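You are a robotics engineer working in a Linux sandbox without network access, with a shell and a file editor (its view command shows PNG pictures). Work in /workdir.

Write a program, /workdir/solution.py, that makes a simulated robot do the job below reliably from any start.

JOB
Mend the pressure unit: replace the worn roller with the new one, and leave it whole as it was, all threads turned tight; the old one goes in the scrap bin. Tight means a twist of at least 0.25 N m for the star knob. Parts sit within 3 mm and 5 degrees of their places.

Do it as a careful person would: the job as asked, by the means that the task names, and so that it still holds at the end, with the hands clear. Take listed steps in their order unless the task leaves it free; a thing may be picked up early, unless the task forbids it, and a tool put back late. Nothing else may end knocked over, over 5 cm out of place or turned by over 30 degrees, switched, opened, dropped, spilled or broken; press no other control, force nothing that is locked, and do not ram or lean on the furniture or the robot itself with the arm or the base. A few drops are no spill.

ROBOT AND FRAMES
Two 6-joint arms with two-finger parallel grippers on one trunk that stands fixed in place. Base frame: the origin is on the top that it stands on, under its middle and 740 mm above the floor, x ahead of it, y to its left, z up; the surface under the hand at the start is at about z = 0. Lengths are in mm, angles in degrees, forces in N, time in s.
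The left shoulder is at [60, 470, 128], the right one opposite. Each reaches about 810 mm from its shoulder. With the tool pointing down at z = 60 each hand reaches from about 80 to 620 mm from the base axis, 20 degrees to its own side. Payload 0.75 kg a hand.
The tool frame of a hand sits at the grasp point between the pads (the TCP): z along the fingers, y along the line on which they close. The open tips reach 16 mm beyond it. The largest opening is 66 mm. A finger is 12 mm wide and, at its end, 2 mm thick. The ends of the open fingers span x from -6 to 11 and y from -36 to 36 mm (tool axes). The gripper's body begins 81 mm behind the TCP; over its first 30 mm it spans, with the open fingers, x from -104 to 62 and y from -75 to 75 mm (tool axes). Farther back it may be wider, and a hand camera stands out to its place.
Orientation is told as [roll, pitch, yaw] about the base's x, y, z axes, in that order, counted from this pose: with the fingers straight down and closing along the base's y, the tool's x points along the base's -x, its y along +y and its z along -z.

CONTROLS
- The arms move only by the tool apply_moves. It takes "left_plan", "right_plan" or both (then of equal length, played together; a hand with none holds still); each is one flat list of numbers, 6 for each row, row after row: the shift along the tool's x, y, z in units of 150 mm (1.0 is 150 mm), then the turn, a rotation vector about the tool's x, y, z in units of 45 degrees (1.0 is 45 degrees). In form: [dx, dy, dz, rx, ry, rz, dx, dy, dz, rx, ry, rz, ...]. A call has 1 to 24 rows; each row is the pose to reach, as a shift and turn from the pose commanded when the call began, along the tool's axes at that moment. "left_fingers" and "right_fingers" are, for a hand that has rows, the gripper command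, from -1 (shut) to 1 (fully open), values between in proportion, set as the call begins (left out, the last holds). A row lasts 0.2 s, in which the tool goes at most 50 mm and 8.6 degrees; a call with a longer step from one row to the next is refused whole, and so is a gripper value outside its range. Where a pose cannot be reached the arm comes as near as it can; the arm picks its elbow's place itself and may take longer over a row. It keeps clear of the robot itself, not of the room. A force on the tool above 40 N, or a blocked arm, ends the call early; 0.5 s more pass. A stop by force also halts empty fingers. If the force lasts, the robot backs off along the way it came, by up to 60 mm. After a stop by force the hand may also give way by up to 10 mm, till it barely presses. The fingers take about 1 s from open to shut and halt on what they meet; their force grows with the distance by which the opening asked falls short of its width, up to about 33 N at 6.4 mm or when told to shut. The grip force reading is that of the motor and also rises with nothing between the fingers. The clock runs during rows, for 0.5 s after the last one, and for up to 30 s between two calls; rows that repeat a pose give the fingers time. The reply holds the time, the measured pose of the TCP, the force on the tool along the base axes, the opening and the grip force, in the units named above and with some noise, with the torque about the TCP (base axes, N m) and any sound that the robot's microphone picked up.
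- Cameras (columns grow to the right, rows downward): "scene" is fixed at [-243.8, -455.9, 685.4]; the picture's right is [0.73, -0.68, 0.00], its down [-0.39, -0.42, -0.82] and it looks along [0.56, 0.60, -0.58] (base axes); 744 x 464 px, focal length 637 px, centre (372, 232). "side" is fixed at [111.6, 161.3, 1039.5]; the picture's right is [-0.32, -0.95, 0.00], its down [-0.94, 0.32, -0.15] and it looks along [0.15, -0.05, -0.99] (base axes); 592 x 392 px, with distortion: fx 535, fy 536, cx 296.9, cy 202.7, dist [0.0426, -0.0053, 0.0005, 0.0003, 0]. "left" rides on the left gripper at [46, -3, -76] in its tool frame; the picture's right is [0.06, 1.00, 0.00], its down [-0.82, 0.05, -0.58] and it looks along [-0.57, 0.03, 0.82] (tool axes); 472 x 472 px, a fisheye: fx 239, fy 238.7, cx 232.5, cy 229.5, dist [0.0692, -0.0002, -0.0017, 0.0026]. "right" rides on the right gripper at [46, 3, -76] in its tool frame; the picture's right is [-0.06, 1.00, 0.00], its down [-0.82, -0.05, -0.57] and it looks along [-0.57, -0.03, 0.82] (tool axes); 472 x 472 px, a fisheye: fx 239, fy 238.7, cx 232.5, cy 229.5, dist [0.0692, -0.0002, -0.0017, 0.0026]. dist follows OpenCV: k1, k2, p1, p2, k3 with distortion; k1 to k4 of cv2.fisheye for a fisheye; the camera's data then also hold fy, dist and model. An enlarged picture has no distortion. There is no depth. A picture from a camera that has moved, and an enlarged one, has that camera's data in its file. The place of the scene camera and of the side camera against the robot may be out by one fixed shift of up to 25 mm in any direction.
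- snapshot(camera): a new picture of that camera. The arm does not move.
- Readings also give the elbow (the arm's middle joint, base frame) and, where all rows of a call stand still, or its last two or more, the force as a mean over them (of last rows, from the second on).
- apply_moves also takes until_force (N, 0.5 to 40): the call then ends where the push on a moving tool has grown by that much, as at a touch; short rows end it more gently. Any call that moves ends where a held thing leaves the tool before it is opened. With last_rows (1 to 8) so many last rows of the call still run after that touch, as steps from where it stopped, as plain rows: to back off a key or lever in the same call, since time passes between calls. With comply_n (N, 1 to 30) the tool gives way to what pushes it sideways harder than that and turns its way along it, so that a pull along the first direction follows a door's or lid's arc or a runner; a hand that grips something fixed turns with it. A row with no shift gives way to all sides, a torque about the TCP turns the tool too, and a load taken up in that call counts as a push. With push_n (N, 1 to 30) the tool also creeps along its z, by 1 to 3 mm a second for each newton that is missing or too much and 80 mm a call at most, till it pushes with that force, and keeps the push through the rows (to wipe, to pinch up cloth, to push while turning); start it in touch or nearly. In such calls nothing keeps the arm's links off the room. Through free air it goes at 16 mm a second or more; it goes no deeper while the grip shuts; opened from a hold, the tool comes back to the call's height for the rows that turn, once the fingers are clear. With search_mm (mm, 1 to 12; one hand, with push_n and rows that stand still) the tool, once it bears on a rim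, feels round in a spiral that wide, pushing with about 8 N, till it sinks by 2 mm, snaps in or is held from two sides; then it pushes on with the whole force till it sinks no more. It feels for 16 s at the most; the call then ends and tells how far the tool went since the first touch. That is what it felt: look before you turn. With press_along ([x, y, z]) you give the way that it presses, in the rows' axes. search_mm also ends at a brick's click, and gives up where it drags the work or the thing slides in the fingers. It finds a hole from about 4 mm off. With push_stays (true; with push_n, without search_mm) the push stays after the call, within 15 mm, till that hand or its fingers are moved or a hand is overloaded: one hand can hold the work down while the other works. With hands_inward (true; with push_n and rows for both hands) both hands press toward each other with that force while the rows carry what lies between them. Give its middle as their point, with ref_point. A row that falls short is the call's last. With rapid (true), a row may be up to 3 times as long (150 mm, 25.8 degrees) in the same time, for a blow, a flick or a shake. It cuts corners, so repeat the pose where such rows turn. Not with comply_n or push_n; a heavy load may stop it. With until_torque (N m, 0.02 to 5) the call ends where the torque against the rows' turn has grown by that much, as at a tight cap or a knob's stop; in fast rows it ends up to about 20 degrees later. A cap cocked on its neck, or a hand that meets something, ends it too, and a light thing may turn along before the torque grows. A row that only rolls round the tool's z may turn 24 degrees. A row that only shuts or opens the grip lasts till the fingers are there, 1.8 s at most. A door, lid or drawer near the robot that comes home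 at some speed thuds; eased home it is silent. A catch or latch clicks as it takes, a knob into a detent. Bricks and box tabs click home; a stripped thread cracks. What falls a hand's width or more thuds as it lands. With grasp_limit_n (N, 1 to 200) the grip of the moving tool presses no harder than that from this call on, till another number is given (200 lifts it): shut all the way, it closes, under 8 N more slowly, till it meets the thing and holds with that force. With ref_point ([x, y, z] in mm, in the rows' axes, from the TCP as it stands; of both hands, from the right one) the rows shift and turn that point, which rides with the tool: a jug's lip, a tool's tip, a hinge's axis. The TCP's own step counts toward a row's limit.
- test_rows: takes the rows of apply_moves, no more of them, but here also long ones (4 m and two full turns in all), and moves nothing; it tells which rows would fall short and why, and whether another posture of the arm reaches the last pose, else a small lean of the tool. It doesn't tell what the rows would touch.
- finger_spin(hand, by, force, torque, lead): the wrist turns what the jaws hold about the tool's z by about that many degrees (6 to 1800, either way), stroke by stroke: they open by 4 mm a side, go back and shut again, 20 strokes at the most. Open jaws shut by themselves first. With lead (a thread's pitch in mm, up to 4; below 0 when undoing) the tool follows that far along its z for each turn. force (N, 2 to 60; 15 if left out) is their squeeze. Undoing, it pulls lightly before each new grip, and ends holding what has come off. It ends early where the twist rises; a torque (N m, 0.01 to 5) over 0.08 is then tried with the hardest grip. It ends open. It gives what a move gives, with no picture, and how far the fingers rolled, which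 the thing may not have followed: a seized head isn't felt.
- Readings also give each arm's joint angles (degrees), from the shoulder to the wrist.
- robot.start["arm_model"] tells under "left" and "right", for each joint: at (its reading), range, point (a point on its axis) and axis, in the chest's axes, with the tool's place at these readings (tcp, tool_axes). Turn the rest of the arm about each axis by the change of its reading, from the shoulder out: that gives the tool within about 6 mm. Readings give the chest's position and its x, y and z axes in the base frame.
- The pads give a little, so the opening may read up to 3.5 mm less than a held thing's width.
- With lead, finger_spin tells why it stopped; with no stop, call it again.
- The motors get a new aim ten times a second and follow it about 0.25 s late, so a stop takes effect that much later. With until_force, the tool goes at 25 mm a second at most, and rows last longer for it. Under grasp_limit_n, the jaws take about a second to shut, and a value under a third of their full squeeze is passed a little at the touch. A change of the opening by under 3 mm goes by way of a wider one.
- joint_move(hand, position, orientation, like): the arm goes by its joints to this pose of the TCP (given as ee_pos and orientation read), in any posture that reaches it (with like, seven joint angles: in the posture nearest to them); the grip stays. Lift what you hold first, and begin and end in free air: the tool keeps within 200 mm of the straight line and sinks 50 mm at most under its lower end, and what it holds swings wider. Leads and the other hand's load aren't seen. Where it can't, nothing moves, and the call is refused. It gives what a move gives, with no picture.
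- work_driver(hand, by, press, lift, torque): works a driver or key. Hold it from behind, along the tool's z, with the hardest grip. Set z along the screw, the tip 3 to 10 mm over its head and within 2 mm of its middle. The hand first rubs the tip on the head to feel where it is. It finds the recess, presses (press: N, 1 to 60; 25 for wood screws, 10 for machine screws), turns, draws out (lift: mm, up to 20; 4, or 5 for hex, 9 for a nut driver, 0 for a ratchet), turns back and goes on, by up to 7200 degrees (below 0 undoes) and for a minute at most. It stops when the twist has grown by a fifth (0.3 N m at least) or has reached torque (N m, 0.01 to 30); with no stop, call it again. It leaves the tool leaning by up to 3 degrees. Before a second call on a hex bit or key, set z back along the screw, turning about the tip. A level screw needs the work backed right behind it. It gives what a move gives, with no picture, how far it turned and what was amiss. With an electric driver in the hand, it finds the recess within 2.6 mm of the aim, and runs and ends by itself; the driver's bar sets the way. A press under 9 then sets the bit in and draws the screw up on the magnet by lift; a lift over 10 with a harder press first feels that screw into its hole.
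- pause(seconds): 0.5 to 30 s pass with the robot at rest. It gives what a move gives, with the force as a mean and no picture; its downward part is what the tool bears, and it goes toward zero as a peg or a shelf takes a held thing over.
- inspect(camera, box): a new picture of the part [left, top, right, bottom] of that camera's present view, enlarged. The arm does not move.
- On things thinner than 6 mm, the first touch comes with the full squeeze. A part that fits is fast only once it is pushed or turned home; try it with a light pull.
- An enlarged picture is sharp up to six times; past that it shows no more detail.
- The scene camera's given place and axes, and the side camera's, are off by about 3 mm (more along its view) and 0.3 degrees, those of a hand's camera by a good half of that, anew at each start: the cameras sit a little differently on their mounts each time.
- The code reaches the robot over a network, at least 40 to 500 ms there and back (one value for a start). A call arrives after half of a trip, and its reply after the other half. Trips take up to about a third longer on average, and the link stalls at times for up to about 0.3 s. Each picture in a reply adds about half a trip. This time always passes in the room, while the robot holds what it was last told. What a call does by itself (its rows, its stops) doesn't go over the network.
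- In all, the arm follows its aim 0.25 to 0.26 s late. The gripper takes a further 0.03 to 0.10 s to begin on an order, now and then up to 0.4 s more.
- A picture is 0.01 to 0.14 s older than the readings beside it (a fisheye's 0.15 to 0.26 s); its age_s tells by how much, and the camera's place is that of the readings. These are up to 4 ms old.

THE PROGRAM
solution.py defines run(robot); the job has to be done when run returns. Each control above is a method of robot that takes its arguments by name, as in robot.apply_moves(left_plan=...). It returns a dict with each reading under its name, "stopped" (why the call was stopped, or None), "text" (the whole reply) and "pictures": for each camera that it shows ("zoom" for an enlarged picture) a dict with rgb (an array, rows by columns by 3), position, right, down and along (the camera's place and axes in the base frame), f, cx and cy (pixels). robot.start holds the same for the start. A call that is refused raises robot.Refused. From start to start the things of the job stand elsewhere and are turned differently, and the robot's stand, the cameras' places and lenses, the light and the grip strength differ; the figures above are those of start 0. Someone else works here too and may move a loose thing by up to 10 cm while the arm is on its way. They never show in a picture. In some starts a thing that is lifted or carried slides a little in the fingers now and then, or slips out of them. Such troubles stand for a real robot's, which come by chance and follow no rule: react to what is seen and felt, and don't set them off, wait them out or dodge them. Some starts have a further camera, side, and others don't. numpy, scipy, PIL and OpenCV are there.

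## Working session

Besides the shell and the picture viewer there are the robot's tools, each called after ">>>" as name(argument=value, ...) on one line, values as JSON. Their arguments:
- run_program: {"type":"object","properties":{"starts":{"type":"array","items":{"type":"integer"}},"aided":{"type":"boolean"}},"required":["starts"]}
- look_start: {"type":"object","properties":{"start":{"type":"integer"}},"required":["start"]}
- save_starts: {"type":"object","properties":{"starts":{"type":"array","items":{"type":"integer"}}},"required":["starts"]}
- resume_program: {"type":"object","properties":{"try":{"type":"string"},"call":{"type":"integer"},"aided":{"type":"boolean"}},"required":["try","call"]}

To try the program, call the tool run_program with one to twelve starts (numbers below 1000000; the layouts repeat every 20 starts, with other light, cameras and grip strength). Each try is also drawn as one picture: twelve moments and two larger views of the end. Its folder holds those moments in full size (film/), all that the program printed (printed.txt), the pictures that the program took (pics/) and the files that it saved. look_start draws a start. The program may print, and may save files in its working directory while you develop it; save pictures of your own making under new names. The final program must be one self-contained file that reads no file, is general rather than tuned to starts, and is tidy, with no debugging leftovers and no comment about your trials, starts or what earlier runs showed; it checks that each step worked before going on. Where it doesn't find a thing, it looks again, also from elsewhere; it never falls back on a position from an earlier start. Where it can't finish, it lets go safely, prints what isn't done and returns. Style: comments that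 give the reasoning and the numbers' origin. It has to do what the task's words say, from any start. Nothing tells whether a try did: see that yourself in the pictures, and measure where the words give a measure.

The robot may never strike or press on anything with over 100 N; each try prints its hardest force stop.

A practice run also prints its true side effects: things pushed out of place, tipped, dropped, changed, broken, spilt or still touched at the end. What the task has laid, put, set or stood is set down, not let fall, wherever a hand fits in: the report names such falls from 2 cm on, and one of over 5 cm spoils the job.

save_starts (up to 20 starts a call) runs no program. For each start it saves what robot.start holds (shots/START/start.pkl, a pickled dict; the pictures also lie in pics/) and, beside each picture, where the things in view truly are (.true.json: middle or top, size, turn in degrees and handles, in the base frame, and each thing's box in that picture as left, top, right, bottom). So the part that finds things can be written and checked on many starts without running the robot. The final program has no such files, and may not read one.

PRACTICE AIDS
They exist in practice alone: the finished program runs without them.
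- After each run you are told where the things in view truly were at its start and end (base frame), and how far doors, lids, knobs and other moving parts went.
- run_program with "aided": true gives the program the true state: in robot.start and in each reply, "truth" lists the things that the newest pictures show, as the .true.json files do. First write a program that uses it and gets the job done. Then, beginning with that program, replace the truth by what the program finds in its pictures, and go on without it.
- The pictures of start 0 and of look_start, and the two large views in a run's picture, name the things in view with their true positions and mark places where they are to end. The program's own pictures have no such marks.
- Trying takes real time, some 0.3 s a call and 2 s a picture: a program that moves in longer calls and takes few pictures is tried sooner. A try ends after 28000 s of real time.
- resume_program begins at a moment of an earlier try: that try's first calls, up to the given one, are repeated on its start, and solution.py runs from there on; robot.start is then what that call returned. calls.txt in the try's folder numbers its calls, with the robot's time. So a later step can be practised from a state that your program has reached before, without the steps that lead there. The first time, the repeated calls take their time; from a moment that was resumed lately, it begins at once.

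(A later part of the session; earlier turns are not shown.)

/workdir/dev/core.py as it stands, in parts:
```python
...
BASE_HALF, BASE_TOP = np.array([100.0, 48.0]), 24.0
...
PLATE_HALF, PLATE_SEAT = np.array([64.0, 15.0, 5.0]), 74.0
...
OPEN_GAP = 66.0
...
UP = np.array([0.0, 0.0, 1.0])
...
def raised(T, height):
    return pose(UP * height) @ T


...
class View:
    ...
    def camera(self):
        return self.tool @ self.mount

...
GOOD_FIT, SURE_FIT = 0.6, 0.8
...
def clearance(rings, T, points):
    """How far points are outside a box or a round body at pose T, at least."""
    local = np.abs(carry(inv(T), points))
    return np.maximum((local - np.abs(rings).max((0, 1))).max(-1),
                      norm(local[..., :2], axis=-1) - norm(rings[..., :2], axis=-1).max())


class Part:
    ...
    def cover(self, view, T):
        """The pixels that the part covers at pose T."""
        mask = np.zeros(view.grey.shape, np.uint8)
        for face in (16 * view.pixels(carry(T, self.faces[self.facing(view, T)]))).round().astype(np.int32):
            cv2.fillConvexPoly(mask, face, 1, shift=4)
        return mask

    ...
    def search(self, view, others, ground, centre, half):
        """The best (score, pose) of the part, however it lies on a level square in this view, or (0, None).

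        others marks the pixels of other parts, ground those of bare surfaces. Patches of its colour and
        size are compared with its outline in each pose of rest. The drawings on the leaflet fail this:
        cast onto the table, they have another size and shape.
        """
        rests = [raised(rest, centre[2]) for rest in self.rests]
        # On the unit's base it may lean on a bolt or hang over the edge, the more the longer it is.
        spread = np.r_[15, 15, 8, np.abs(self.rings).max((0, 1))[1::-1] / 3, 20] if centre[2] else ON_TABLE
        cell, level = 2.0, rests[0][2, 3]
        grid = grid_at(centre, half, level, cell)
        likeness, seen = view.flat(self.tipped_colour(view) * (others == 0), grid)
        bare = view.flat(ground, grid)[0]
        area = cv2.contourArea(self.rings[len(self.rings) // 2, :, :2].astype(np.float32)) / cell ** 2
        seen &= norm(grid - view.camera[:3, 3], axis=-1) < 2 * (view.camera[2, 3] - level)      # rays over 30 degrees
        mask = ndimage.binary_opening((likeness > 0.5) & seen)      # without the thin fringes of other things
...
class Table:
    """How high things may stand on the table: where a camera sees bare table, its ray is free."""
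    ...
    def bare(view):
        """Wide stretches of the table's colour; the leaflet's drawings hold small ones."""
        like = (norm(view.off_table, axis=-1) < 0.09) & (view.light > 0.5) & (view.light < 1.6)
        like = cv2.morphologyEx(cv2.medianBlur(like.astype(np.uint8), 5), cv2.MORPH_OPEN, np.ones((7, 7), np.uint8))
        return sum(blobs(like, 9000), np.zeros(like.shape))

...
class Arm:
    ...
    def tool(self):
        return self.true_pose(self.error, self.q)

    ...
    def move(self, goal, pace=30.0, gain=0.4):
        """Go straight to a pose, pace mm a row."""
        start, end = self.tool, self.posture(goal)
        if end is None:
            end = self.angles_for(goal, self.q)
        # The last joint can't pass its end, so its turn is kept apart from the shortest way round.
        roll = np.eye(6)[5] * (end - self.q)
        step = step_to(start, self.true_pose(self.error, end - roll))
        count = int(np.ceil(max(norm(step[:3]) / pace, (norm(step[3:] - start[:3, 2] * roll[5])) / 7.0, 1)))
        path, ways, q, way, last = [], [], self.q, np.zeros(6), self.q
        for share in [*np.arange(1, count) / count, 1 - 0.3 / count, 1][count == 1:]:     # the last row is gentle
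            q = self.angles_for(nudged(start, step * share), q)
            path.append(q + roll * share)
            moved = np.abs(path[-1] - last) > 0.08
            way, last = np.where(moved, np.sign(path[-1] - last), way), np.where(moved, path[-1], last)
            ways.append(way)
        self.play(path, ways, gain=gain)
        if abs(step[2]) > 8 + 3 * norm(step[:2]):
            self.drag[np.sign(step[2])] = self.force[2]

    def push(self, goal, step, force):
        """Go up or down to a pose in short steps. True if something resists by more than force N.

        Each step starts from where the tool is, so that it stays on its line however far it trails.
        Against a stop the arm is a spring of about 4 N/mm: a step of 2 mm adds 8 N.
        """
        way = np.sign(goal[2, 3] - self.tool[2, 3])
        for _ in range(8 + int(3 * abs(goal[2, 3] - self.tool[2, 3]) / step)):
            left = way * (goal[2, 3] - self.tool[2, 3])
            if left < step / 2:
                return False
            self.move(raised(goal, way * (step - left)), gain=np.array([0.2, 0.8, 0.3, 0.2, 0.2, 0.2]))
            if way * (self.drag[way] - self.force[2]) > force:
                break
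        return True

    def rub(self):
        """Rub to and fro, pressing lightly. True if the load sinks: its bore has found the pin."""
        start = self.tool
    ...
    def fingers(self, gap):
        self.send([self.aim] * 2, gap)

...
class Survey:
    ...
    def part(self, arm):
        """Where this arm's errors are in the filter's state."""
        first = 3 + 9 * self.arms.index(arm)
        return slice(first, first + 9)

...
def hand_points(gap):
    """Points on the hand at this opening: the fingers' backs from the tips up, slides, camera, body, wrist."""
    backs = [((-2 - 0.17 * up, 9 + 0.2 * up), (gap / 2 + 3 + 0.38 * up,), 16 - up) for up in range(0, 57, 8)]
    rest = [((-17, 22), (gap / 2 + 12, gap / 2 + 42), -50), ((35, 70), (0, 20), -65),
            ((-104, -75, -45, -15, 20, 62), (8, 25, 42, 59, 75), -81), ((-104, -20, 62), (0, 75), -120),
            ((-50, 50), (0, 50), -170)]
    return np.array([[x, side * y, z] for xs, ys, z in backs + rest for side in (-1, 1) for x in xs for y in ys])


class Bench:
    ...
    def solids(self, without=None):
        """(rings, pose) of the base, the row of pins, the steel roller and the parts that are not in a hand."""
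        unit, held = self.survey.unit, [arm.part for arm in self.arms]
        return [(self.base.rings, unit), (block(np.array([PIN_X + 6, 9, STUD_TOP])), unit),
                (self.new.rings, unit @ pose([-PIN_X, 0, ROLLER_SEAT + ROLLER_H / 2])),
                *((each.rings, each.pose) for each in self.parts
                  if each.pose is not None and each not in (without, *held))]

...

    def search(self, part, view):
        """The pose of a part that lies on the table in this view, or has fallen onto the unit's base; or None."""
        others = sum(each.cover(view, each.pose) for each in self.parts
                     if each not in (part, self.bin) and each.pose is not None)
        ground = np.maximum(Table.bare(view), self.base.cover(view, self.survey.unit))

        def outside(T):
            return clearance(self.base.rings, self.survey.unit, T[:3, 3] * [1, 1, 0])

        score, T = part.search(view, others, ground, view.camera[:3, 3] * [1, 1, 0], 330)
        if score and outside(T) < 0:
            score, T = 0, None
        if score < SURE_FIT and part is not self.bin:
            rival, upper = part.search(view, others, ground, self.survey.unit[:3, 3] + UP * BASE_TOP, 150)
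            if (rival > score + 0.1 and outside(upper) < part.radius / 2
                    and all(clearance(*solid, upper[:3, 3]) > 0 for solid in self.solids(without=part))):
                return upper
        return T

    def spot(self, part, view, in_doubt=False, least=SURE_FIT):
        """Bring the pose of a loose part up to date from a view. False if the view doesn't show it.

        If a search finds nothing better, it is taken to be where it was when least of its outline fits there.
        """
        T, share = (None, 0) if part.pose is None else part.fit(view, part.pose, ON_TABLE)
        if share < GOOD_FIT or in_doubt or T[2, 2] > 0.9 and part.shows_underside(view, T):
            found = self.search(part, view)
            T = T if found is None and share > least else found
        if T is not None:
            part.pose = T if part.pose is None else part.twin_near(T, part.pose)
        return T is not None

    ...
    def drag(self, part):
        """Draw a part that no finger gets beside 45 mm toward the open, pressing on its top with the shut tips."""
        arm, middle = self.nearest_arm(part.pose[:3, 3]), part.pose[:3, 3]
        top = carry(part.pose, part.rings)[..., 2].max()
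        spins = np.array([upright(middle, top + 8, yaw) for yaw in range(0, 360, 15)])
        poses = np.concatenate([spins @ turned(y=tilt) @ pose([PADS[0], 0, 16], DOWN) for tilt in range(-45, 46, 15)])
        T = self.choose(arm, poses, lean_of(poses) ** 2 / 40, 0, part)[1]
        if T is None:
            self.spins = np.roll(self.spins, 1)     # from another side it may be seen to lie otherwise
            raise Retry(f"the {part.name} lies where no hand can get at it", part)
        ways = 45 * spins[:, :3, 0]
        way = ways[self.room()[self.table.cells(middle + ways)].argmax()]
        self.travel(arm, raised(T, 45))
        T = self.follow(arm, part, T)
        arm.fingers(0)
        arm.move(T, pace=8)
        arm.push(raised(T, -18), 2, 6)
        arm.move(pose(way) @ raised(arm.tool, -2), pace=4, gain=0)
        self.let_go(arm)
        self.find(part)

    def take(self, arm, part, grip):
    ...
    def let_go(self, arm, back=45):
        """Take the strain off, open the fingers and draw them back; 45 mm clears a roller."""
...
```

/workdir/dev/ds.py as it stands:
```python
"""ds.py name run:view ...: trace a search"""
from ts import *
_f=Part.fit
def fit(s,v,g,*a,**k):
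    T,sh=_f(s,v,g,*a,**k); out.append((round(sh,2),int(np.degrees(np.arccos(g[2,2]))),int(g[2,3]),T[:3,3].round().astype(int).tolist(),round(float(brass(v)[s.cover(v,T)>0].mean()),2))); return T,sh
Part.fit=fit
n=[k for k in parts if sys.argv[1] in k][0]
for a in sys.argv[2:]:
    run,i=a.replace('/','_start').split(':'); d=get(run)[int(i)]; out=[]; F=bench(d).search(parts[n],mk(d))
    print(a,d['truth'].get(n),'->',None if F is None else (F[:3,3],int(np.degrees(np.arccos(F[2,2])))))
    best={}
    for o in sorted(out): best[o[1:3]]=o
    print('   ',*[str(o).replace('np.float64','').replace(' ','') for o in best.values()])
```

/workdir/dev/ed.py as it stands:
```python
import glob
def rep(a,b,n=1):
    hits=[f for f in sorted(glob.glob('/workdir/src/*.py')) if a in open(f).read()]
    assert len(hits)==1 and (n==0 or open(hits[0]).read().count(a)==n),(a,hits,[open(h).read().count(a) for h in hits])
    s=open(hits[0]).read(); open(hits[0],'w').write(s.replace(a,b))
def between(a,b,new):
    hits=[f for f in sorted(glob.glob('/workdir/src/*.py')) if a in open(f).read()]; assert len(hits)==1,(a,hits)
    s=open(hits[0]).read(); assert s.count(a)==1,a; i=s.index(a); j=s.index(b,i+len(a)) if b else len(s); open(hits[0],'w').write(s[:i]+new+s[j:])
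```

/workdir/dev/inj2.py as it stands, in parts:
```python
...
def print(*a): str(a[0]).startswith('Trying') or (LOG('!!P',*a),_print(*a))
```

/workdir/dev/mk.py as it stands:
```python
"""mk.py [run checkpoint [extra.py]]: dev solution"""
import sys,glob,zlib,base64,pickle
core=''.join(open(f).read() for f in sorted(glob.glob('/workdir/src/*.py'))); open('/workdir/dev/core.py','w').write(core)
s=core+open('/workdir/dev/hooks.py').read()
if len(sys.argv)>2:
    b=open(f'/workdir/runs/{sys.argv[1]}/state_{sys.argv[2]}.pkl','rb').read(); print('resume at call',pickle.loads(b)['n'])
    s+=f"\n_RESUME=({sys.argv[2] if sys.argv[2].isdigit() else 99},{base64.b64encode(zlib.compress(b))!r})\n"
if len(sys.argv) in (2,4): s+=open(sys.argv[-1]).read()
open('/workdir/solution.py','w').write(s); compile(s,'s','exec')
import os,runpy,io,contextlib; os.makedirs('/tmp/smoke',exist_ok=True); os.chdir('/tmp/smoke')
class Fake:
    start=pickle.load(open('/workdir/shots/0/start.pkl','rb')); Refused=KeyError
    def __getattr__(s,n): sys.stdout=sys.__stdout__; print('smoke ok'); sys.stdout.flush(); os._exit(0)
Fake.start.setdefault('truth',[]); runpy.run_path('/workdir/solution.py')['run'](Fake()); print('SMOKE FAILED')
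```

View /workdir/view/a.png

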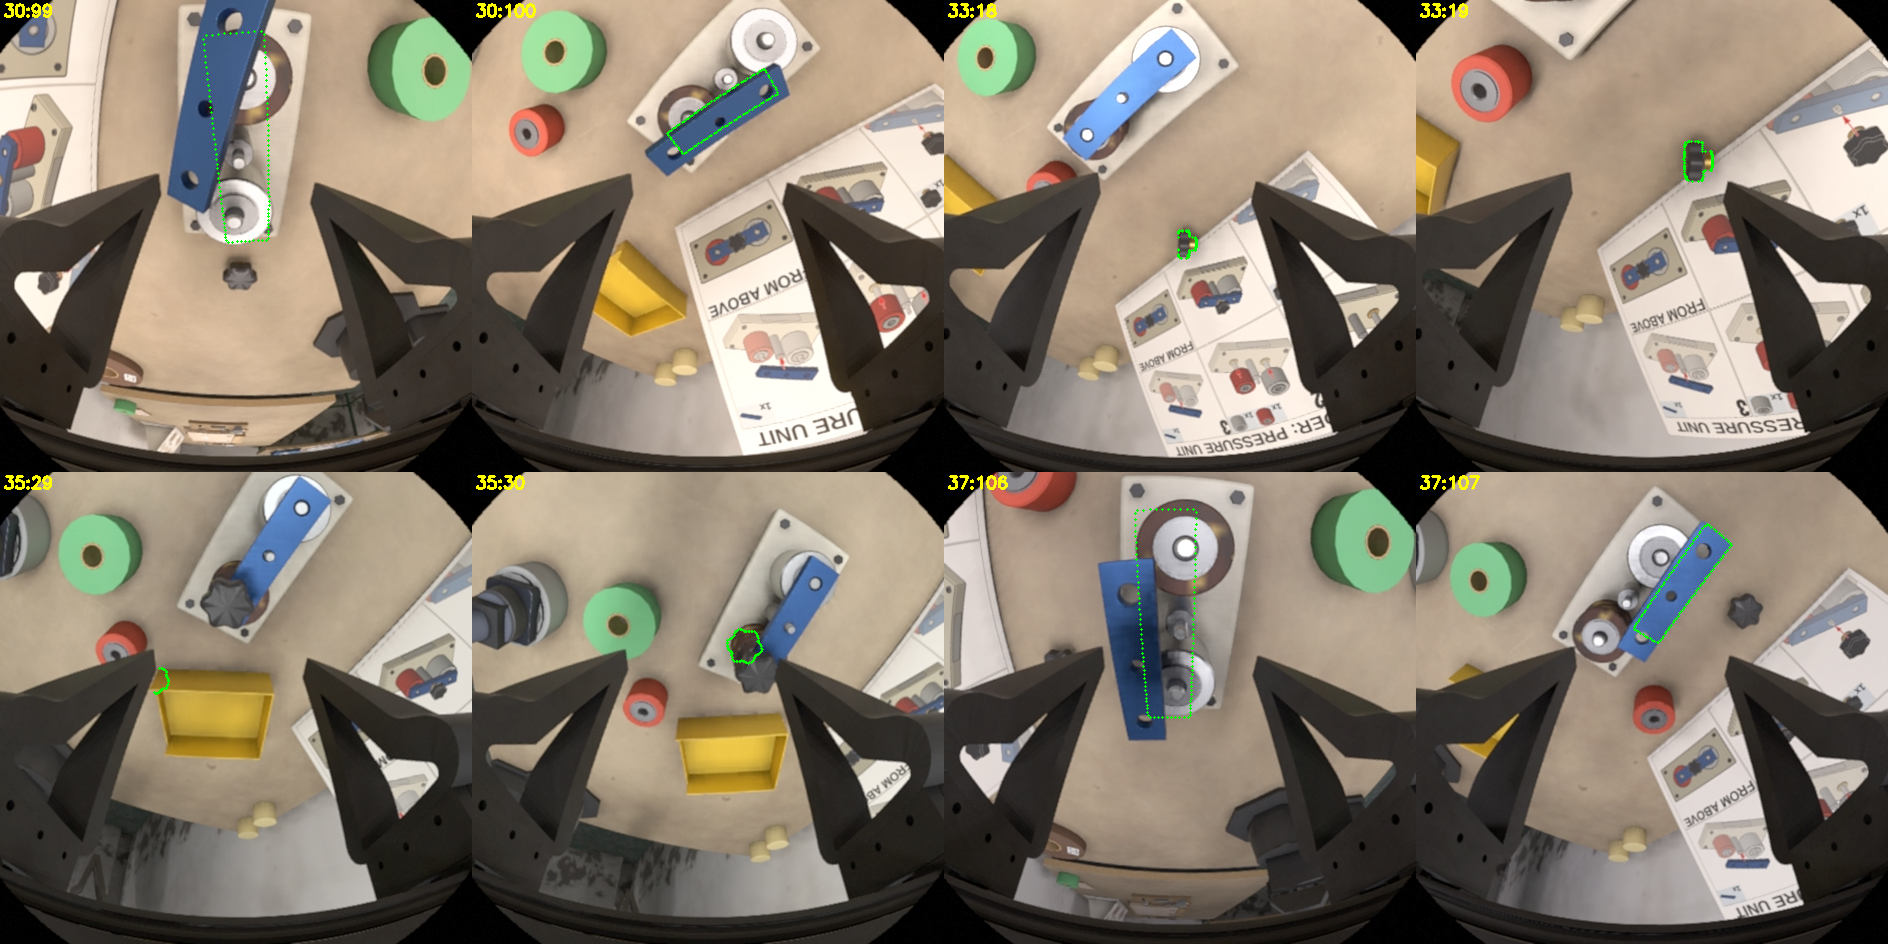

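```bash
cd /workdir; f=runs/039_start33/log.txt; awk '/> drag/{p=1} /^#184 /{exit} p' $f | grep -v 'fit v\|TRUTH' | cut -c1-150 | tail -32; echo ...; awk '/^#325 /{p=1} /^#332 /{exit} p' $f | cut -c1-190
```

```text
#166 308.3 l {plan: 3} -> [506.0  67.5  72.9] [  0.6  45.6 179.1] F[  6.8 -12.2  19.9] Tz 0.84 gap 0.0
#167 309.8 l {plan: 3} -> [505.9  68.2  73.1] [  0.8  45.7 179.5] F[ 12.9 -17.5  11.8] Tz 1.02 gap 0.0
#168 311.2 l {plan: 3} -> [505.9  68.5  72.6] [  0.9  45.6 179.7] F[ 5.9 -8.6 18.1] Tz 1.32 gap 0.0
#169 312.6 l {plan: 3} -> [505.9  68.2  72.8] [  0.9  45.7 179.6] F[ 6.6 -8.4 17.9] Tz 1.23 gap 0.0
#170 314.1 l {plan: 3} -> [506.0  69.0  72.4] [  1.0  45.5 179.9] F[ 2.4 -1.2 12.6] Tz 0.94 gap 0.0
#171 315.6 l {plan: 3} -> [506.0  67.7  72.4] [  1.1  45.6 179.5] F[ 3.3 -9.5 18.9] Tz 1.11 gap 0.0
#172 317.0 l {plan: 3} -> [505.8  68.1  72.2] [  0.8  45.4 179.4] F[-2.5  2.8 13.5] Tz 0.57 gap 0.0
#173 318.4 l {plan: 3} -> [505.8  68.0  72.2] [  0.7  45.4 179.3] F[ 0.5 -3.9 14.7] Tz 1.02 gap 0.0
#174 319.9 l {plan: 3} -> [505.7  67.2  72.9] [  0.4  45.7 178.8] F[  7.1 -11.8  19.7] Tz 1.16 gap 0.0
#175 321.3 l {plan: 3} -> [505.9  69.6  71.3] [  0.8  45.1 179.9] F[-0.2 -1.0 11.9] Tz 0.72 gap 0.0
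#176 322.8 l {plan: 3} -> [505.9  66.2  72.9] [  0.5  45.8 178.7] F[  8.0 -13.0  21.8] Tz 1.12 gap 0.0
#177 324.3 l {plan: 3} -> [505.7  68.2  72.6] [  1.1  45.5 179.7] F[ 12.2 -17.0  11.0] Tz 0.97 gap 0.0
<<<< push True
#178 326.3 l {plan: 15} -> [506.6  83.8  77.3] [   8.7   45.4 -170.7] F[-5.3  8.8  0.1] Tz -0.23 gap 0.0 stops so far: 1, the hardest at 40 N stopped 
!! 178 stops so far: 1, the hardest at 40 N stopped in row 6 (left hand): the force on the tool passed its limit at 40 N (the readings are from after 
!! 178 drag Retry('a move was stopped (stopped in row 6 (left hand): the force on the tool passed its limit at 40 N (the readings are from after the s
>> recover #178 t326.3
>>> lift_clear left #178 t326.3
<<< lift_clear False
>>> unload left #178 t326.3
>>>> let_go left #178 t326.3
#179 327.4 l {plan: 1} -> [507.0  83.0  79.0] [   8.6   45.6 -170.9] F[ 2.1 -2.6  1.0] Tz 0.09 gap 0.0 stops so far: 1, the hardest at 40 N
#180 328.8 l {plan: 2, fingers: -0.52} -> [506.6  83.2  78.4] [   8.5   45.4 -170.9] F[-0.4  3.0 -0.4] Tz -0.19 gap 16.1 stops so far: 1, the hardest 
#181 331.0 l {plan: 7} -> [472.8  85.1 103.6] [   7.1   45.1 -171.7] F[  6.9 -10.3  -3.8] Tz -0.23 gap 16.1 stops so far: 1, the hardest at 40 N
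#182 332.8 l {plan: 2, fingers: 1.0} -> [472.4  85.9 104.0] [   7.0   45.1 -171.7] F[ 5.4 -6.3 -4.5] Tz -0.2 gap 65.5 stops so far: 1, the hardest at 
#183 333.9 l joint_move {position: [464.84, 74.05, 108.86], orientation: [10.14, 45.93, -172.27]} -> [471.5  87.9 101.1] [   6.1   45.0 -172.7] F[ 0.5
>> fetch left star knob #183 t333.9
>>> plan_grip left star knob 180 0 #183 t333.9
<<< plan_grip inf None
>>> plan_grip right star knob 180 0 #183 t333.9
<<< plan_grip inf None
>>> drag star knob #183 t333.9
...
#325 view 52
  . fit v 52 star knob 0.00 [0.0 0.0 0.0 0.0 0.0 0.0] [515.9  56.3  10.4] z[ -0.1  -0.0 -57.3] yaw -8.2 in hand [166.1 452.2 201.4] true ([250.0, 352.0, 203.0], -74.0, 139)
>>>>> search star knob view #325 t708.2
!! 325 find Stuck('the star knob is nowhere to be seen') 
!!P   FAILED v18-53 the star knob is nowhere to be seen
> leave #325 t708.2
>> lift_clear right #325 t708.2
<< lift_clear False
>> withdraw right #325 t708.2
      TRUTH star knob [249.0, 352.0, 203.0] -75.0 138
#326 712.8 r {plan: 16} -> [ 260.8 -352.5  229.3] [ 0.1  0.3 -0.0] F[-6.0 -2.7 -5.8] Tz -0.05 gap 66.0 stops so far: 1, the hardest at 40 N
> attempt get #326 t712.8
>> lift_off bridge plate #326 t712.8
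>>> inspect bridge plate #326 t712.8
      TRUTH star knob [330.0, 138.0, 118.0] 15.0 138
#327 716.9 l {plan: 16} -> [327.9 153.7 142.0] [-0.1  0.1 89.9] F[-5.2  6.7 -2.0] Tz 0.01 gap 5.3 stops so far: 1, the hardest at 40 N
#328 view 53
  . update v 53 False ------ [0.0 0.0 0.0 0.0 0.0 0.0] unit [327.6 150.2 -90.3] in unit [ -3.5   0.2 142.0]
  . update v 53 True --x--x [-2.6  8.8  0.0 -0.0 -0.0  4.2] unit [318.5 148.2 -94.4] in unit [ -6.1   9.0 142.0]
  . fit v 53 bridge plate 0.61 [ 0.4 -0.0 -0.4 -0.1  0.0 -0.2] [318.9 148.2  78.6] z[ 0.0  0.1 57.3] yaw -94.6 in hand [ 5.3  9.1 63.4] true ([322.0, 148.0, 79.0], -94.0, 0)
  . fit v 53 bridge plate 0.49 [ 1.1  0.5 -3.1  0.7 -0.3 -0.4] [319.6 148.7  81.9] z[-0.3 -0.7 57.3] yaw -94.8 in hand [ 4.8  8.5 60.1] true ([322.0, 148.0, 79.0], -94.0, 0)
  . fit v 53 bridge plate 0.39 [ 2.7  1.7 -1.9  0.6 -0.1 -0.3] [321.3 150.0  89.1] z[-0.1 -0.6 57.3] yaw -94.7 in hand [ 3.6  6.8 52.9] true ([322.0, 148.0, 79.0], -94.0, 0)
  . fit v 53 bridge plate 0.33 [ 4.1  3.0 -0.9  0.2 -0.0  0.2] [322.7 151.2  96.1] z[-0.0 -0.2 57.3] yaw -94.2 in hand [ 2.4  5.4 45.9] true ([322.0, 148.0, 79.0], -94.0, 0)
<<< inspect True
      TRUTH star knob [322.0, 133.0, 106.0] 11.0 138
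#329 719.8 l {plan: 3} -> [321.3 148.3 130.6] [-0.6  0.5 85.6] F[ 3.6 -4.1  0.1] Tz -0.01 gap 5.3 stops so far: 1, the hardest at 40 N
>>> settle [318.8 151.2  91.1] #329 t719.8
      TRUTH bridge plate [322.0, 148.0, 79.0] -94.0 1
      TRUTH star knob [322.0, 128.0, 104.0] 14.0 148
#330 721.7 l {plan: 8} -> [320.1 142.7 128.6] [-2.4  3.0 85.2] F[-2.9  3.2  0.0] Tz -0.02 gap 4.4 stops so far: 2, the hardest at 46 N stopped in row 6 (left hand): the force on the tool pas
!! 330 stops so far: 2, the hardest at 46 N stopped in row 6 (left hand): the force on the tool passed its limit at 46 N (the readings are from after the stop); the commanded pose is now the
!! 330 settle Retry('a move was stopped (stopped in row 6 (left hand): the force on the tool passed its limit at 46 N (the readings are from after the stop); the commanded pose is now the me
>> recover #330 t721.7
>>> lift_clear left #330 t721.7
<<< lift_clear False
>>> unload left #330 t721.7
>>>> let_go left #330 t721.7
      TRUTH bridge plate [322.0, 148.0, 79.0] -94.0 0
      TRUTH star knob [322.0, 128.0, 105.0] 14.0 147
#331 722.8 l {plan: 1} -> [319.7 143.3 129.8] [-2.3  2.8 85.2] F[-2.0  2.2 -4.7] Tz 0.0 gap 4.2 stops so far: 2, the hardest at 46 N
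      TRUTH star knob [322.0, 128.0, 106.0] 13.0 145
```

```bash
cd /workdir; f=runs/039_start33/log.txt; awk '/> drag/{p=1} /^#150 /{exit} p' $f | grep -v 'fit v\|TRUTH' | cut -c1-130 | head -16; echo ...; awk '/^#183 /{p=1} /^#250 /{exit} p' $f | grep -v 'fit v' | sed 's/stops so far.*//' | cut -c1-130 | grep -v 'plan: 3}' | head -40
```

```text
>>> drag star knob #102 t208.0
#103 216.4 l {plan: 24} -> [502.1  66.3 137.3] [   0.4   44.8 -179.4] F[-0.8 -0.5  3.2] Tz 0.23 gap 65.8
#104 218.2 l {plan: 5} -> [502.5  65.5  99.5] [   0.2   45.1 -180.0] F[ 0.6 -1.0  4.3] Tz 0.21 gap 65.8
>>>> follow left star knob [503.3  65.7  53.1] #104 t218.2
#105 view 20
<<<< follow [505.7  68.7  51.1]
#106 220.8 l {plan: 2, fingers: -1.0} -> [502.6  65.6  96.3] [   0.3   44.9 -179.9] F[-0.6 -0.8  2.3] Tz 0.16 gap 0.0
#107 223.4 l {plan: 9} -> [506.7  62.1  74.6] [  1.8  46.5 179.0] F[ 1.1 -6.0 24.6] Tz 0.21 gap 0.0
>>>> push [505.7  68.7  33.1] 2 6 #107 t223.4
#108 224.9 l {plan: 3} -> [506.9  70.2  71.6] [   2.1   45.1 -178.5] F[ 2.1 -3.4 -0.9] Tz 0.64 gap 0.0
#109 226.3 l {plan: 3} -> [506.7  68.2  72.5] [   1.5   45.5 -179.8] F[  6.7 -10.4  12.8] Tz 1.1 gap 0.0
#110 227.8 l {plan: 3} -> [506.6  68.0  72.5] [   1.5   45.5 -179.8] F[ 7.5 -9.3 10.3] Tz 1.22 gap 0.0
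#111 229.2 l {plan: 3} -> [506.4  67.1  73.4] [  1.1  45.9 179.6] F[ 6.2 -7.4 11.4] Tz 0.8 gap 0.0
#112 230.6 l {plan: 3} -> [506.5  68.1  73.5] [  1.1  45.8 179.9] F[ 5.5 -6.5  0.9] Tz 0.68 gap 0.0
#113 232.1 l {plan: 3} -> [506.5  68.3  73.5] [  1.1  45.8 179.9] F[ 4.0 -6.5  0.6] Tz 0.64 gap 0.0
#114 233.6 l {plan: 3} -> [506.5  68.5  73.1] [   1.1   45.7 -180.0] F[ 0.5 -1.9  9.5] Tz 0.81 gap 0.0
...
#183 333.9 l joint_move {position: [464.84, 74.05, 108.86], orientation: [10.14, 45.93, -172.27]} -> [471.5  87.9 101.1] [   6.1  
>> fetch left star knob #183 t333.9
>>> plan_grip left star knob 180 0 #183 t333.9
<<< plan_grip inf None
>>> plan_grip right star knob 180 0 #183 t333.9
<<< plan_grip inf None
>>> drag star knob #183 t333.9
#184 335.9 l {plan: 5} -> [469.9  90.1 126.4] [   3.3   44.0 -175.1] F[ 0.5 -0.9 -6.0] Tz -0.18 gap 65.5 
#185 337.8 l {plan: 5} -> [505.8  70.4 125.2] [ -2.0  44.2 178.4] F[-8.1 11.5 -1.1] Tz -0.18 gap 65.5 
>>>> follow left star knob [505.9  68.6  51.2] #186 t339.2
#187 view 21
<<<< follow [506.1  68.0  50.9]
#188 341.8 l {plan: 2, fingers: -1.0} -> [503.6  71.5  82.9] [ -2.1  44.1 178.3] F[-3.0  4.3  1.5] Tz 0.07 gap 0.2 
#189 344.2 l {plan: 8} -> [505.9  70.1  48.7] [ -1.3  45.0 179.0] F[ 0.2 -0.9  6.1] Tz 0.25 gap 0.2 
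>>>> push [506.1  68.0  32.9] 2 6 #189 t344.2
      TRUTH star knob [522.0, 60.0, 18.0] -42.0 90
      TRUTH star knob [522.0, 61.0, 18.0] -42.0 89
      TRUTH star knob [522.0, 60.0, 18.0] -42.0 90
      TRUTH star knob [522.0, 60.0, 18.0] -42.0 89
      TRUTH star knob [522.0, 60.0, 18.0] -42.0 90
      TRUTH star knob [522.0, 60.0, 18.0] -42.0 89
      TRUTH star knob [522.0, 60.0, 18.0] -43.0 90
      TRUTH star knob [522.0, 60.0, 18.0] -42.0 90
      TRUTH star knob [522.0, 60.0, 18.0] -43.0 89
      TRUTH star knob [522.0, 60.0, 18.0] -43.0 90
      TRUTH star knob [522.0, 60.0, 18.0] -43.0 89
<<<< push True
      TRUTH new roller [333.0, -11.0, 23.0] -161.0 0
      TRUTH star knob [516.0, 52.0, 13.0] -68.0 180
#208 374.0 l {plan: 15} -> [491.8  39.0  41.0] [ -2.3  44.7 178.7] F[-4.3 19.8 11.5] Tz -1.54 gap 0.2 
>>>> let_go left #208 t374.0
      TRUTH new roller [333.0, -12.0, 23.0] -161.0 0
#209 375.1 l {plan: 1} -> [491.4  39.5  40.3] [ -2.0  44.4 179.2] F[1.2 3.2 2.5] Tz -0.28 gap 0.2 
#210 376.5 l {plan: 2, fingers: -0.51} -> [491.4  39.9  39.9] [ -1.9  44.3 179.4] F[-0.3  2.7  4.8] Tz -0.31 gap 15.8 
      TRUTH new roller [333.0, -12.0, 23.0] -160.0 0
#211 378.7 l {plan: 7} -> [457.5  40.7  59.1] [ -2.8  42.9 179.2] F[  8.7 -11.5  -4.5] Tz -0.28 gap 15.8 
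#212 380.6 l {plan: 2, fingers: 1.0} -> [456.0  42.2  59.3] [ -2.7  42.9 179.4] F[ 3.9 -5.9 -4.6] Tz -0.15 gap 66.0 
>>>> find star knob #212 t380.6
>>>>> hover left [450.0  68.2] 0 210 #212 t380.6
#213 382.4 l {plan: 5} -> [454.3  43.4  95.0] [ -3.2  42.1 179.5] F[ 0.3 -0.2 -6.2] Tz -0.21 gap 66.0 
```

```bash
cd /workdir; cat > /tmp/st.py <<'E'
import glob,re,numpy as np
U=[];D=[]
for f in glob.glob('/workdir/runs/03[56]*/log.txt')+glob.glob('/workdir/runs/020*/log.txt'):
    last=None
    for l in open(f):
        m=re.match(r'#\d+ \S+ (\w) (.*?) -> \[(.*?)\] \[.*?\] F\[(.*?)\]',l)
        if m:
            p=np.array(m[3].split(),float); F=np.array(m[4].split(),float)
            if last is not None and last[0]==m[1]:
                d=p-last[1]
                if abs(d[2])>8+3*np.hypot(*d[:2]): (U if d[2]>0 else D).append(F[2])
            last=m[1],p
for X in U,D: print(len(X),np.percentile(X,[0,1,10,50,90,99,100]))
E
python3 /tmp/st.py
```

```text
689 [-11.8   -11.3   -10.2    -6.9    -5.5    -2.688   2.2  ]
801 [-4.1 -1.5  0.8  4.   5.   5.6 26.6]
```

```bash
cd /workdir; cat > /tmp/st.py <<'E'
import glob,re,numpy as np,collections
C=collections.Counter()
for f in glob.glob('/workdir/runs/03[56]*/log.txt')+glob.glob('/workdir/runs/020*/log.txt'):
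    last=None; st={}
    for l in open(f):
        m=re.match(r'(>+) (\w+)',l)
        if m: st={k:v for k,v in st.items() if k<len(m[1])}; st[len(m[1])]=m[2]
        m=re.match(r'#\d+ \S+ (\w) (.*?) -> \[(.*?)\] \[.*?\] F\[(.*?)\]',l)
        if m:
            p=np.array(m[3].split(),float); F=np.array(m[4].split(),float)
            if last is not None and last[0]==m[1]:
                d=p-last[1]
                if d[2]<-8-3*np.hypot(*d[:2]) and F[2]>7 or np.linalg.norm(F)>27: print(f[14:25],l.split()[0],p,F,*list(st.values())[1:])
            last=m[1],p
E
python3 /tmp/st.py | cut -c1-150 | head -30
```

```text
036_start61 #72 [281.7 102.4 109.6] [ -5.6   6.5 -27.4] take_off undo_knob push
036_start63 #71 [334.  150.8 112.4] [ -4.7   5.9 -28.3] take_off undo_knob push
036_start63 #218 [140.5 159.5  59.9] [ 1.2 10.3 26.6] put_on fetch park set_down
035_start54 #52 [325.5 148.6 108.7] [ -2.7   2.8 -28.6] take_off undo_knob push
035_start54 #59 [325.2 149.4 110.5] [ -2.    0.1 -31.7] take_off undo_knob push
035_start54 #76 [325.  149.5 110.6] [ -2.2   2.6 -32.5] take_off undo_knob push
036_start55 #80 [282.1 101.1 111.5] [  1.2   1.6 -28.4] take_off undo_knob push
036_start57 #73 [277.4 103.2 110.8] [ -0.1   3.6 -27.6] take_off undo_knob push
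036_start65 #63 [332.7 149.7 108.9] [ -2.6   2.4 -29.6] take_off undo_knob push
036_start60 #52 [330.9 155.2 108.4] [ -4.5   3.6 -26.4] take_off undo_knob push
036_start60 #74 [331.  155.3 111.4] [ -3.3   1.9 -26.9] take_off undo_knob push
036_start64 #69 [332.8 153.8 109.3] [ -3.4   1.7 -28.3] take_off undo_knob push
036_start66 #72 [281.  102.5 107.3] [ -5.5   4.8 -31.3] take_off undo_knob push
036_start66 #79 [281.3 102.1 109.1] [ -1.9   1.4 -27. ] take_off undo_knob push
036_start66 #87 [280.7 102.9 111.5] [ -4.8   5.4 -32.2] take_off undo_knob push
020_start46 #78 [279.6 102.8 112.7] [ -1.7   2.9 -30.6] take_off_knob take_off undo_knob push
020_start49 #75 [327.3 151.2 111.5] [ -3.3   4.1 -29.6] take_off_knob take_off undo_knob push
020_start41 #59 [283.4 104.2 110.5] [ -4.1   6.  -27.1] take_off_knob take_off undo_knob push
020_start48 #65 [277.4  96.8 110.9] [ -4.3   8.6 -29.1] take_off_knob take_off undo_knob push
020_start50 #59 [329.8 148.1 109.3] [ -5.1   4.9 -30. ] take_off_knob take_off undo_knob push
020_start19 #52 [336.2 150.1 110.4] [ -1.8   4.2 -27.5] take_off_knob take_off undo_knob push
020_start40 #58 [329.8 154.1 110. ] [ -2.2   0.8 -28.8] take_off_knob take_off undo_knob push
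020_start47 #71 [332.6 151.  110.8] [ -3.2   5.1 -31.8] take_off_knob take_off undo_knob push
020_start44 #49 [332.4 153.3 109. ] [ -3.5   2.8 -27.9] take_off_knob take_off undo_knob push
020_start44 #65 [332.5 153.5 109.9] [  0.1   0.4 -28.5] take_off_knob take_off undo_knob push
```

```bash
cd /workdir; for s in 66 60 58; do awk '/> undo_knob/{p=1} /> park/{if(p)exit} p' runs/036_start$s/log.txt | awk '/> push/{q=1;printf "| "} /< push/{q=0} q&&/^#/{match($0,/F\[[^]]*\]/); s=substr($0,RSTART+2,RLENGTH-3); n=split(s,a," "); match($0,/-> \[[^]]*\]/); t=substr($0,RSTART+4,RLENGTH-5); split(t,b," "); printf "%s:%s ", b[3],a[3]} END{print ""}'; done
```

```text
| 105.2:-7.3 105.2:-10.9 105.2:-12.1 105.2:-15.6 105.2:-17.6 | 107.3:-25.0 | 107.8:-23.6 | 107.3:-31.3 | 109.1:-27.0 | 111.5:-32.2 | 132.8:-7.4 138.6:-3.0 
| 104.3:-18.2 | 106.4:-10.6 106.5:-13.4 106.5:-15.6 | 108.4:-26.4 | 110.8:-23.4 | 109.7:-25.6 | 111.4:-26.9 | 130.3:-6.8 133.8:-4.2 
| 102.4:-17.8 | 106.6:-20.7 | 108.0:-22.6 | 109.7:-25.2 | 109.3:-22.6 | 111.5:-20.8 | 125.4:-7.8 128.6:-4.6 131.8:-7.8 
```

```bash
cd /workdir; for f in runs/03[56]*/log.txt; do awk '/^>> put_on/{p=1} /^>> fit_knob/{p=0} p&&/^>>> push/{q=1;printf "| "} /^>>> (let_go|align|fetch)/{q=0} /^<<< push/{if(q)printf "* "} q&&/^#.*F\[/{match($0,/F\[[^]]*\]/); s=substr($0,RSTART+2,RLENGTH-3); n=split(s,a," "); match($0,/-> \[[^]]*\]/); t=substr($0,RSTART+4,RLENGTH-5); split(t,b," "); printf "%d:%d ", b[3],a[3]} END{print ""}' $f; done | cut -c1-330
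```

```text
| 112:-1 111:0 110:0 105:-3 103:2 99:-1 94:2 91:-1 86:0 82:0 79:1 77:0 74:0 74:3 73:5 69:3 67:1 64:5 61:3 58:4 56:9 56:16 * | 111:2 107:2 102:0 99:2 95:3 91:0 90:3 90:17 * 
| 114:-1 109:-2 107:2 104:1 101:1 99:1 96:1 92:1 88:0 85:1 83:1 80:1 77:0 74:0 71:1 68:1 63:0 62:0 58:1 56:9 56:12 * | 111:3 107:4 103:3 100:3 98:3 94:3 91:1 90:9 90:17 * 
| 110:-6 106:0 102:-1 100:1 96:1 94:0 90:0 87:-2 84:1 83:2 80:3 75:-2 74:-1 70:1 67:0 64:1 60:-2 58:0 57:9 57:13 * | 111:11 108:1 103:3 99:3 96:4 94:2 93:11 93:15 * 
| 110:-1 107:0 104:1 101:2 98:0 96:0 93:1 91:1 87:3 83:-3 78:1 74:1 71:1 68:2 64:-1 62:0 57:-1 57:9 57:12 * | 110:0 106:3 102:3 99:3 96:3 93:3 91:9 91:7 91:14 * 
| 112:-2 108:0 108:10 108:14 * 108:8 108:0 104:-5 | 100:0 94:2 88:2 84:2 82:0 80:1 77:1 74:1 71:2 70:1 67:1 64:1 62:1 59:1 57:2 55:9 55:15 * | 109:3 105:4 103:3 100:3 99:6 95:3 92:3 91:14 * 
| 114:-3 110:0 110:4 110:10 * 110:7 109:2 109:0 109:5 109:2 109:8 109:0 110:-2 | 117:-10 124:-9 * | 115:-2 115:0 111:1 109:8 109:5 109:9 * 109:8 106:0 | 98:1 95:-4 93:-2 89:-1 83:-1 80:0 78:1 76:0 73:4 69:0 66:-1 65:3 59:-2 57:2 57:9 57:5 57:17 * | 109:0 105:3 100:5 98:2 95:3 92:2 90:10 90:12 90:16 * 
| 112:-3 108:3 108:15 * 108:7 108:6 108:1 108:0 107:4 107:0 106:-3 | 101:-5 96:0 91:1 87:1 86:1 83:0 79:0 76:1 73:1 70:1 68:1 65:0 61:1 58:1 55:6 55:12 * | 109:3 106:1 103:2 100:3 97:3 94:3 91:3 90:14 * 
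| 112:0 108:1 107:0 103:1 100:1 96:2 94:0 91:1 87:0 83:0 80:1 75:-2 73:1 71:2 68:1 66:1 63:1 59:0 57:0 55:8 55:12 * | 110:1 106:3 103:3 99:3 96:2 93:3 90:5 90:14 * 
| 111:-2 106:0 102:2 97:-3 94:0 91:2 88:2 84:1 82:0 81:0 78:0 73:0 72:-1 69:-1 66:2 62:-1 59:1 57:1 56:6 56:9 56:10 56:13 56:20 * | 110:0 107:4 103:3 101:4 99:1 97:3 93:2 91:9 91:14 * 
| 111:-1 109:-2 106:-7 102:1 100:0 96:0 91:0 87:2 83:-2 83:-2 82:0 79:0 79:0 76:0 71:0 68:-1 64:-1 60:0 58:-1 55:6 55:9 * | 109:-1 106:-1 102:1 99:0 97:1 94:1 92:4 91:7 91:12 * 
| 112:-1 111:-1 108:0 104:0 101:1 99:-2 95:0 91:-2 90:0 87:0 85:0 82:2 78:0 76:1 73:1 71:2 66:0 64:2 61:1 58:0 57:4 57:10 * | 112:0 109:2 105:2 103:4 100:3 96:0 94:3 91:1 91:13 * 
| 110:1 107:8 107:15 * 107:0 105:-1 | 100:-2 98:0 94:0 92:2 89:2 87:2 84:1 82:2 79:2 76:2 73:2 69:2 66:3 63:2 59:2 56:1 55:12 * | 108:3 104:2 101:4 99:4 96:1 94:4 91:0 91:13 * 
| 116:0 115:0 111:1 108:1 105:0 100:2 97:1 94:-2 91:1 87:0 84:0 81:1 77:2 73:2 68:-1 67:0 65:2 60:1 59:4 58:1 57:16 * | 109:0 107:4 104:4 100:2 98:2 95:3 93:3 91:4 90:16 * 
| 112:1 107:2 103:1 100:1 97:2 95:2 91:0 87:1 85:1 82:3 79:3 76:2 75:1 72:1 69:1 66:2 63:2 60:1 57:3 57:13 * | 108:2 104:4 101:4 97:1 95:0 91:3 91:5 90:8 90:12 90:14 * 
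```

```bash
cd /workdir/dev; cat > /tmp/p1.py <<'E'
from ed import *
rep('''            ((-50, 50), (0, 50), -170)]''','''            ((-104, -50, 50), (0, 50), -145), ((-104, -50, 50), (0, 50), -170)]''')
rep('for tilt in range(-45, 46, 15)])','for tilt in range(-30, 31, 15)])')
rep('''pace=4, gain=0)
        self.let_go(arm)
''','''pace=4, gain=0)
        arm.move(raised(arm.tool, 45), pace=12)     # still shut: opening in its bore, the tips would lift it
        arm.fingers(OPEN_GAP)
''')
rep('''            self.drag[np.sign(step[2])] = self.force[2]
''','''            self.drag[np.sign(step[2])] = np.clip(self.force[2], -12, 6)    # more than that is no friction
''')
rep('''        way = np.sign(goal[2, 3] - self.tool[2, 3])
''','''        way, leads = np.sign(goal[2, 3] - self.tool[2, 3]), dict(self.leads)
''')
rep('''                break
        return True

    def rub''','''                break
        if way > 0:     # what a blocked pull has taught would turn the next one into a jerk
            self.leads = leads
        return True

    def rub''')
between('''    def search(self, part, view):''','''    def spot(''','''    def search(self, part, view):
        """The pose of a part that lies on the table in this view, or has fallen onto the unit; or None."""
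        others = sum(each.cover(view, each.pose) for each in self.parts
                     if each not in (part, self.bin) and each.pose is not None)
        unit = self.survey.unit
        ground = np.maximum(Table.bare(view), self.base.cover(view, unit))

        def outside(T):
            return clearance(self.base.rings, unit, T[:3, 3] * [1, 1, 0])

        score, T = part.search(view, others, ground, view.camera[:3, 3] * [1, 1, 0], 330)
        if score and outside(T) < 0:
            score, T = 0, None
        for level, hidden in (BASE_TOP, others), (PLATE_SEAT + PLATE_HALF[2], 0):      # on the base, or on top
            if score < SURE_FIT and part is not self.bin:
                rival, upper = part.search(view, hidden, ground, unit[:3, 3] + UP * level, 150)
                if (rival > score + 0.1 and outside(upper) < part.radius / 2 * (level == BASE_TOP)
                        and all(clearance(*solid, upper[:3, 3]) > 0 for solid in self.solids(without=part))):
                    score, T = rival, upper
        return T

''')
rep('''        # On the unit's base it may lean on a bolt or hang over the edge, the more the longer it is.''',
    '''        # On the unit it may lean on a bolt or a pin, or hang over an edge, the more the longer it is.''')
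E
python3 - < /tmp/p1.py; cd ..; python3 dev/mk.py; cat src/*.py | awk 'length>120'; python3 dev/ds.py bridge 039/30:100 039/30:101 039/30:102 039/37:107 039/37:108 039/37:109 | cut -c1-250; python3 dev/ds.py knob 039/35:29 039/35:30 039/35:31 039/35:32 | cut -c1-250
```

```text
smoke ok
039/30:100 ([347.0, 122.0, 83.0], -103.0, 156) -> (array([346.7, 120.5,  79.3]), 30)
    ((1.0),0,84,[347,120,79],0.0)
039/30:101 ([347.0, 122.0, 83.0], -103.0, 156) -> (array([346.3, 122.2,  80.7]), 12)
    ((0.86),0,84,[346,122,81],0.0)
039/30:102 ([347.0, 122.0, 83.0], -103.0, 156) -> (array([344.2, 113.4,  82.7]), 28)
    ((0.62),90,15,[400,138,16],0.0) ((0.76),90,94,[335,115,94],0.0) ((0.78),0,5,[409,137,4],0.0) ((0.78),90,39,[381,133,38],0.0) ((0.87),0,29,[389,131,28],0.0) ((0.93),0,84,[344,113,83],0.0)
039/37:107 ([306.0, 126.0, 78.0], -85.0, 0) -> (array([302.9, 127.6,  77.0]), 2)
    ((0.48),0,29,[312,137,34],0.0) ((0.91),0,83,[303,128,77],0.0) ((0.93),0,84,[303,128,77],0.0)
039/37:108 ([306.0, 126.0, 78.0], -85.0, 0) -> (array([303.7, 124.5,  78.5]), 9)
    ((0.5),0,4,[338,148,5],0.0) ((0.5),0,5,[338,148,5],0.0) ((0.51),90,39,[320,136,43],0.0) ((0.59),0,28,[326,140,32],0.0) ((0.59),0,29,[326,140,32],0.0) ((0.86),90,93,[295,122,93],0.0) ((0.86),90,94,[294,122,94],0.0) ((0.99),0,83,[304,124,78],0.0) (
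039/37:109 ([306.0, 126.0, 78.0], -85.0, 0) -> (array([303.5, 131.1,  80.2]), 9)
    ((0.49),0,5,[294,105,5],0.0) ((0.53),0,28,[297,114,30],0.0) ((0.54),0,29,[297,113,30],0.0) ((0.55),0,4,[292,137,5],0.0) ((0.9),0,83,[303,131,80],0.0) ((0.96),0,84,[303,131,80],0.0)
039/35:29 ([270.0, 54.0, 96.0], 144.0, 1) -> (array([271.8,  54.7,  93.5]), 1)
    ((0.0),0,12,[247,-113,12],0.54) ((0.46),50,15,[250,-111,15],0.56) ((0.44),90,18,[249,-112,18],0.69) ((0.57),50,94,[273,53,98],0.0) ((0.55),50,93,[273,53,98],0.0) ((0.59),180,12,[246,-117,12],0.55) ((0.68),180,91,[272,54,101],0.0) ((0.71),0,91,[27
039/35:30 ([270.0, 54.0, 96.0], 144.0, 1) -> None
   
039/35:31 ([270.0, 54.0, 96.0], 144.0, 1) -> None
    ((0.38),0,36,[242,23,38],0.0) ((0.18),50,38,[243,27,40],0.0) ((0.41),50,15,[228,10,15],0.0) ((0.41),90,18,[225,10,18],0.0) ((0.35),0,12,[229,12,13],0.0) ((0.61),50,39,[376,-30,39],0.45) ((0.36),180,12,[224,6,13],0.0) ((0.91),90,42,[379,-30,43],0.
039/35:32 ([270.0, 54.0, 96.0], 144.0, 1) -> None
   
```

```bash
cd /workdir/dev; cat > /tmp/p1.py <<'E'
from ed import *
between('''        def outside(T):''','''    def spot(''','''        def possible(T, level):     # beside the base, on it clear of the pins and rollers, or above them
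            outside = clearance(self.base.rings, unit, T[:3, 3] * [1, 1, 0])
            if level != BASE_TOP:
                return (outside > 0) == (level == 0)
            return outside < part.radius / 2 and all(clearance(*solid, T[:3, 3]) > 0 for solid in self.solids(part))

        best, found = 0, None
        for level in (0,) if part is self.bin else (0, BASE_TOP, PLATE_SEAT + PLATE_HALF[2]):
            centre, half = (unit[:2, 3], 150) if level else (view.camera[:2, 3], 330)
            score, T = part.search(view, others * (level <= BASE_TOP), ground, np.r_[centre, level], half)
            if score > best + 0.1 and possible(T, level):
                best, found = score, T
            if best > SURE_FIT:
                break
        return found

''')
E
python3 - < /tmp/p1.py; cd ..; python3 dev/mk.py; cat src/*.py | awk 'length>120'; cd dev; time timeout 570 python3 ts.py '020*' 3
```

```text
smoke ok
('bridge plate', 'FALSE') 2 020/45:39 020/49:39
('bridge plate', 'POSE') 1 020/41:39
('bridge plate', 'miss') 1 020/44:39
('bridge plate', 'ok') 10 
('new roller', 'miss') 12 020/19:39 020/19:54 020/19:57 020/41:45 020/41:60 020/41:63 020/43:60 020/43:63 020/49:60 020/49:66
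('new roller', 'ok') 56 
('scrap bin', 'ok') 20 
('star knob', 'FALSE') 1 020/48:42
('star knob', 'ok') 23 
('worn roller', 'miss') 7 020/19:18 020/40:3 020/41:9 020/41:33 020/42:33 020/44:33 020/48:33
('worn roller', 'ok') 10 
real	1m34.737s
user	2m34.758s
sys	0m2.541s
```

```bash
cd /workdir; python3 dev/ds.py knob 020/48:42 | cut -c1-400; python3 dev/ds.py new 020/19:39 020/41:45 | cut -c1-200; python3 dev/ds.py worn 020/19:18 020/41:33 020/42:33 | cut -c1-300; python3 dev/vf.py 020_start48:42 020_start19:18 020_start41:33 020_start42:33
```

```text
020/48:42 ([170.0, 141.0, 13.0], -162.0, 0) -> (array([276.3, 155.7,  92.1]), 47)
    ((0.38),180,91,[284,144,89],0.0) ((0.4),90,97,[280,146,96],0.0) ((0.73),50,94,[276,156,92],0.0) ((0.73),0,91,[273,143,91],0.0)
020/19:39 ([330.0, 105.0, 51.0], -140.0, 0) -> None
    ((0.27),0,22,[337,108,24],0.0) ((0.33),90,28,[334,121,29],0.0) ((0.51),90,52,[335,108,48],0.0) ((1.0),0,46,[335,106,50],0.0)
020/41:45 ([280.0, 55.0, 51.0], 149.0, 0) -> None
    ((0.28),0,22,[286,61,24],0.0) ((0.32),90,28,[284,74,29],0.0) ((0.51),90,52,[285,61,48],0.0) ((1.0),0,46,[285,59,50],0.0)
020/19:18 ([330.0, 105.0, 51.0], -90.0, 0) -> None
   
020/41:33 ([311.0, -149.0, 27.0], 160.0, 0) -> None
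   
020/42:33 ([335.0, -269.0, 27.0], -96.0, 0) -> None
   
```

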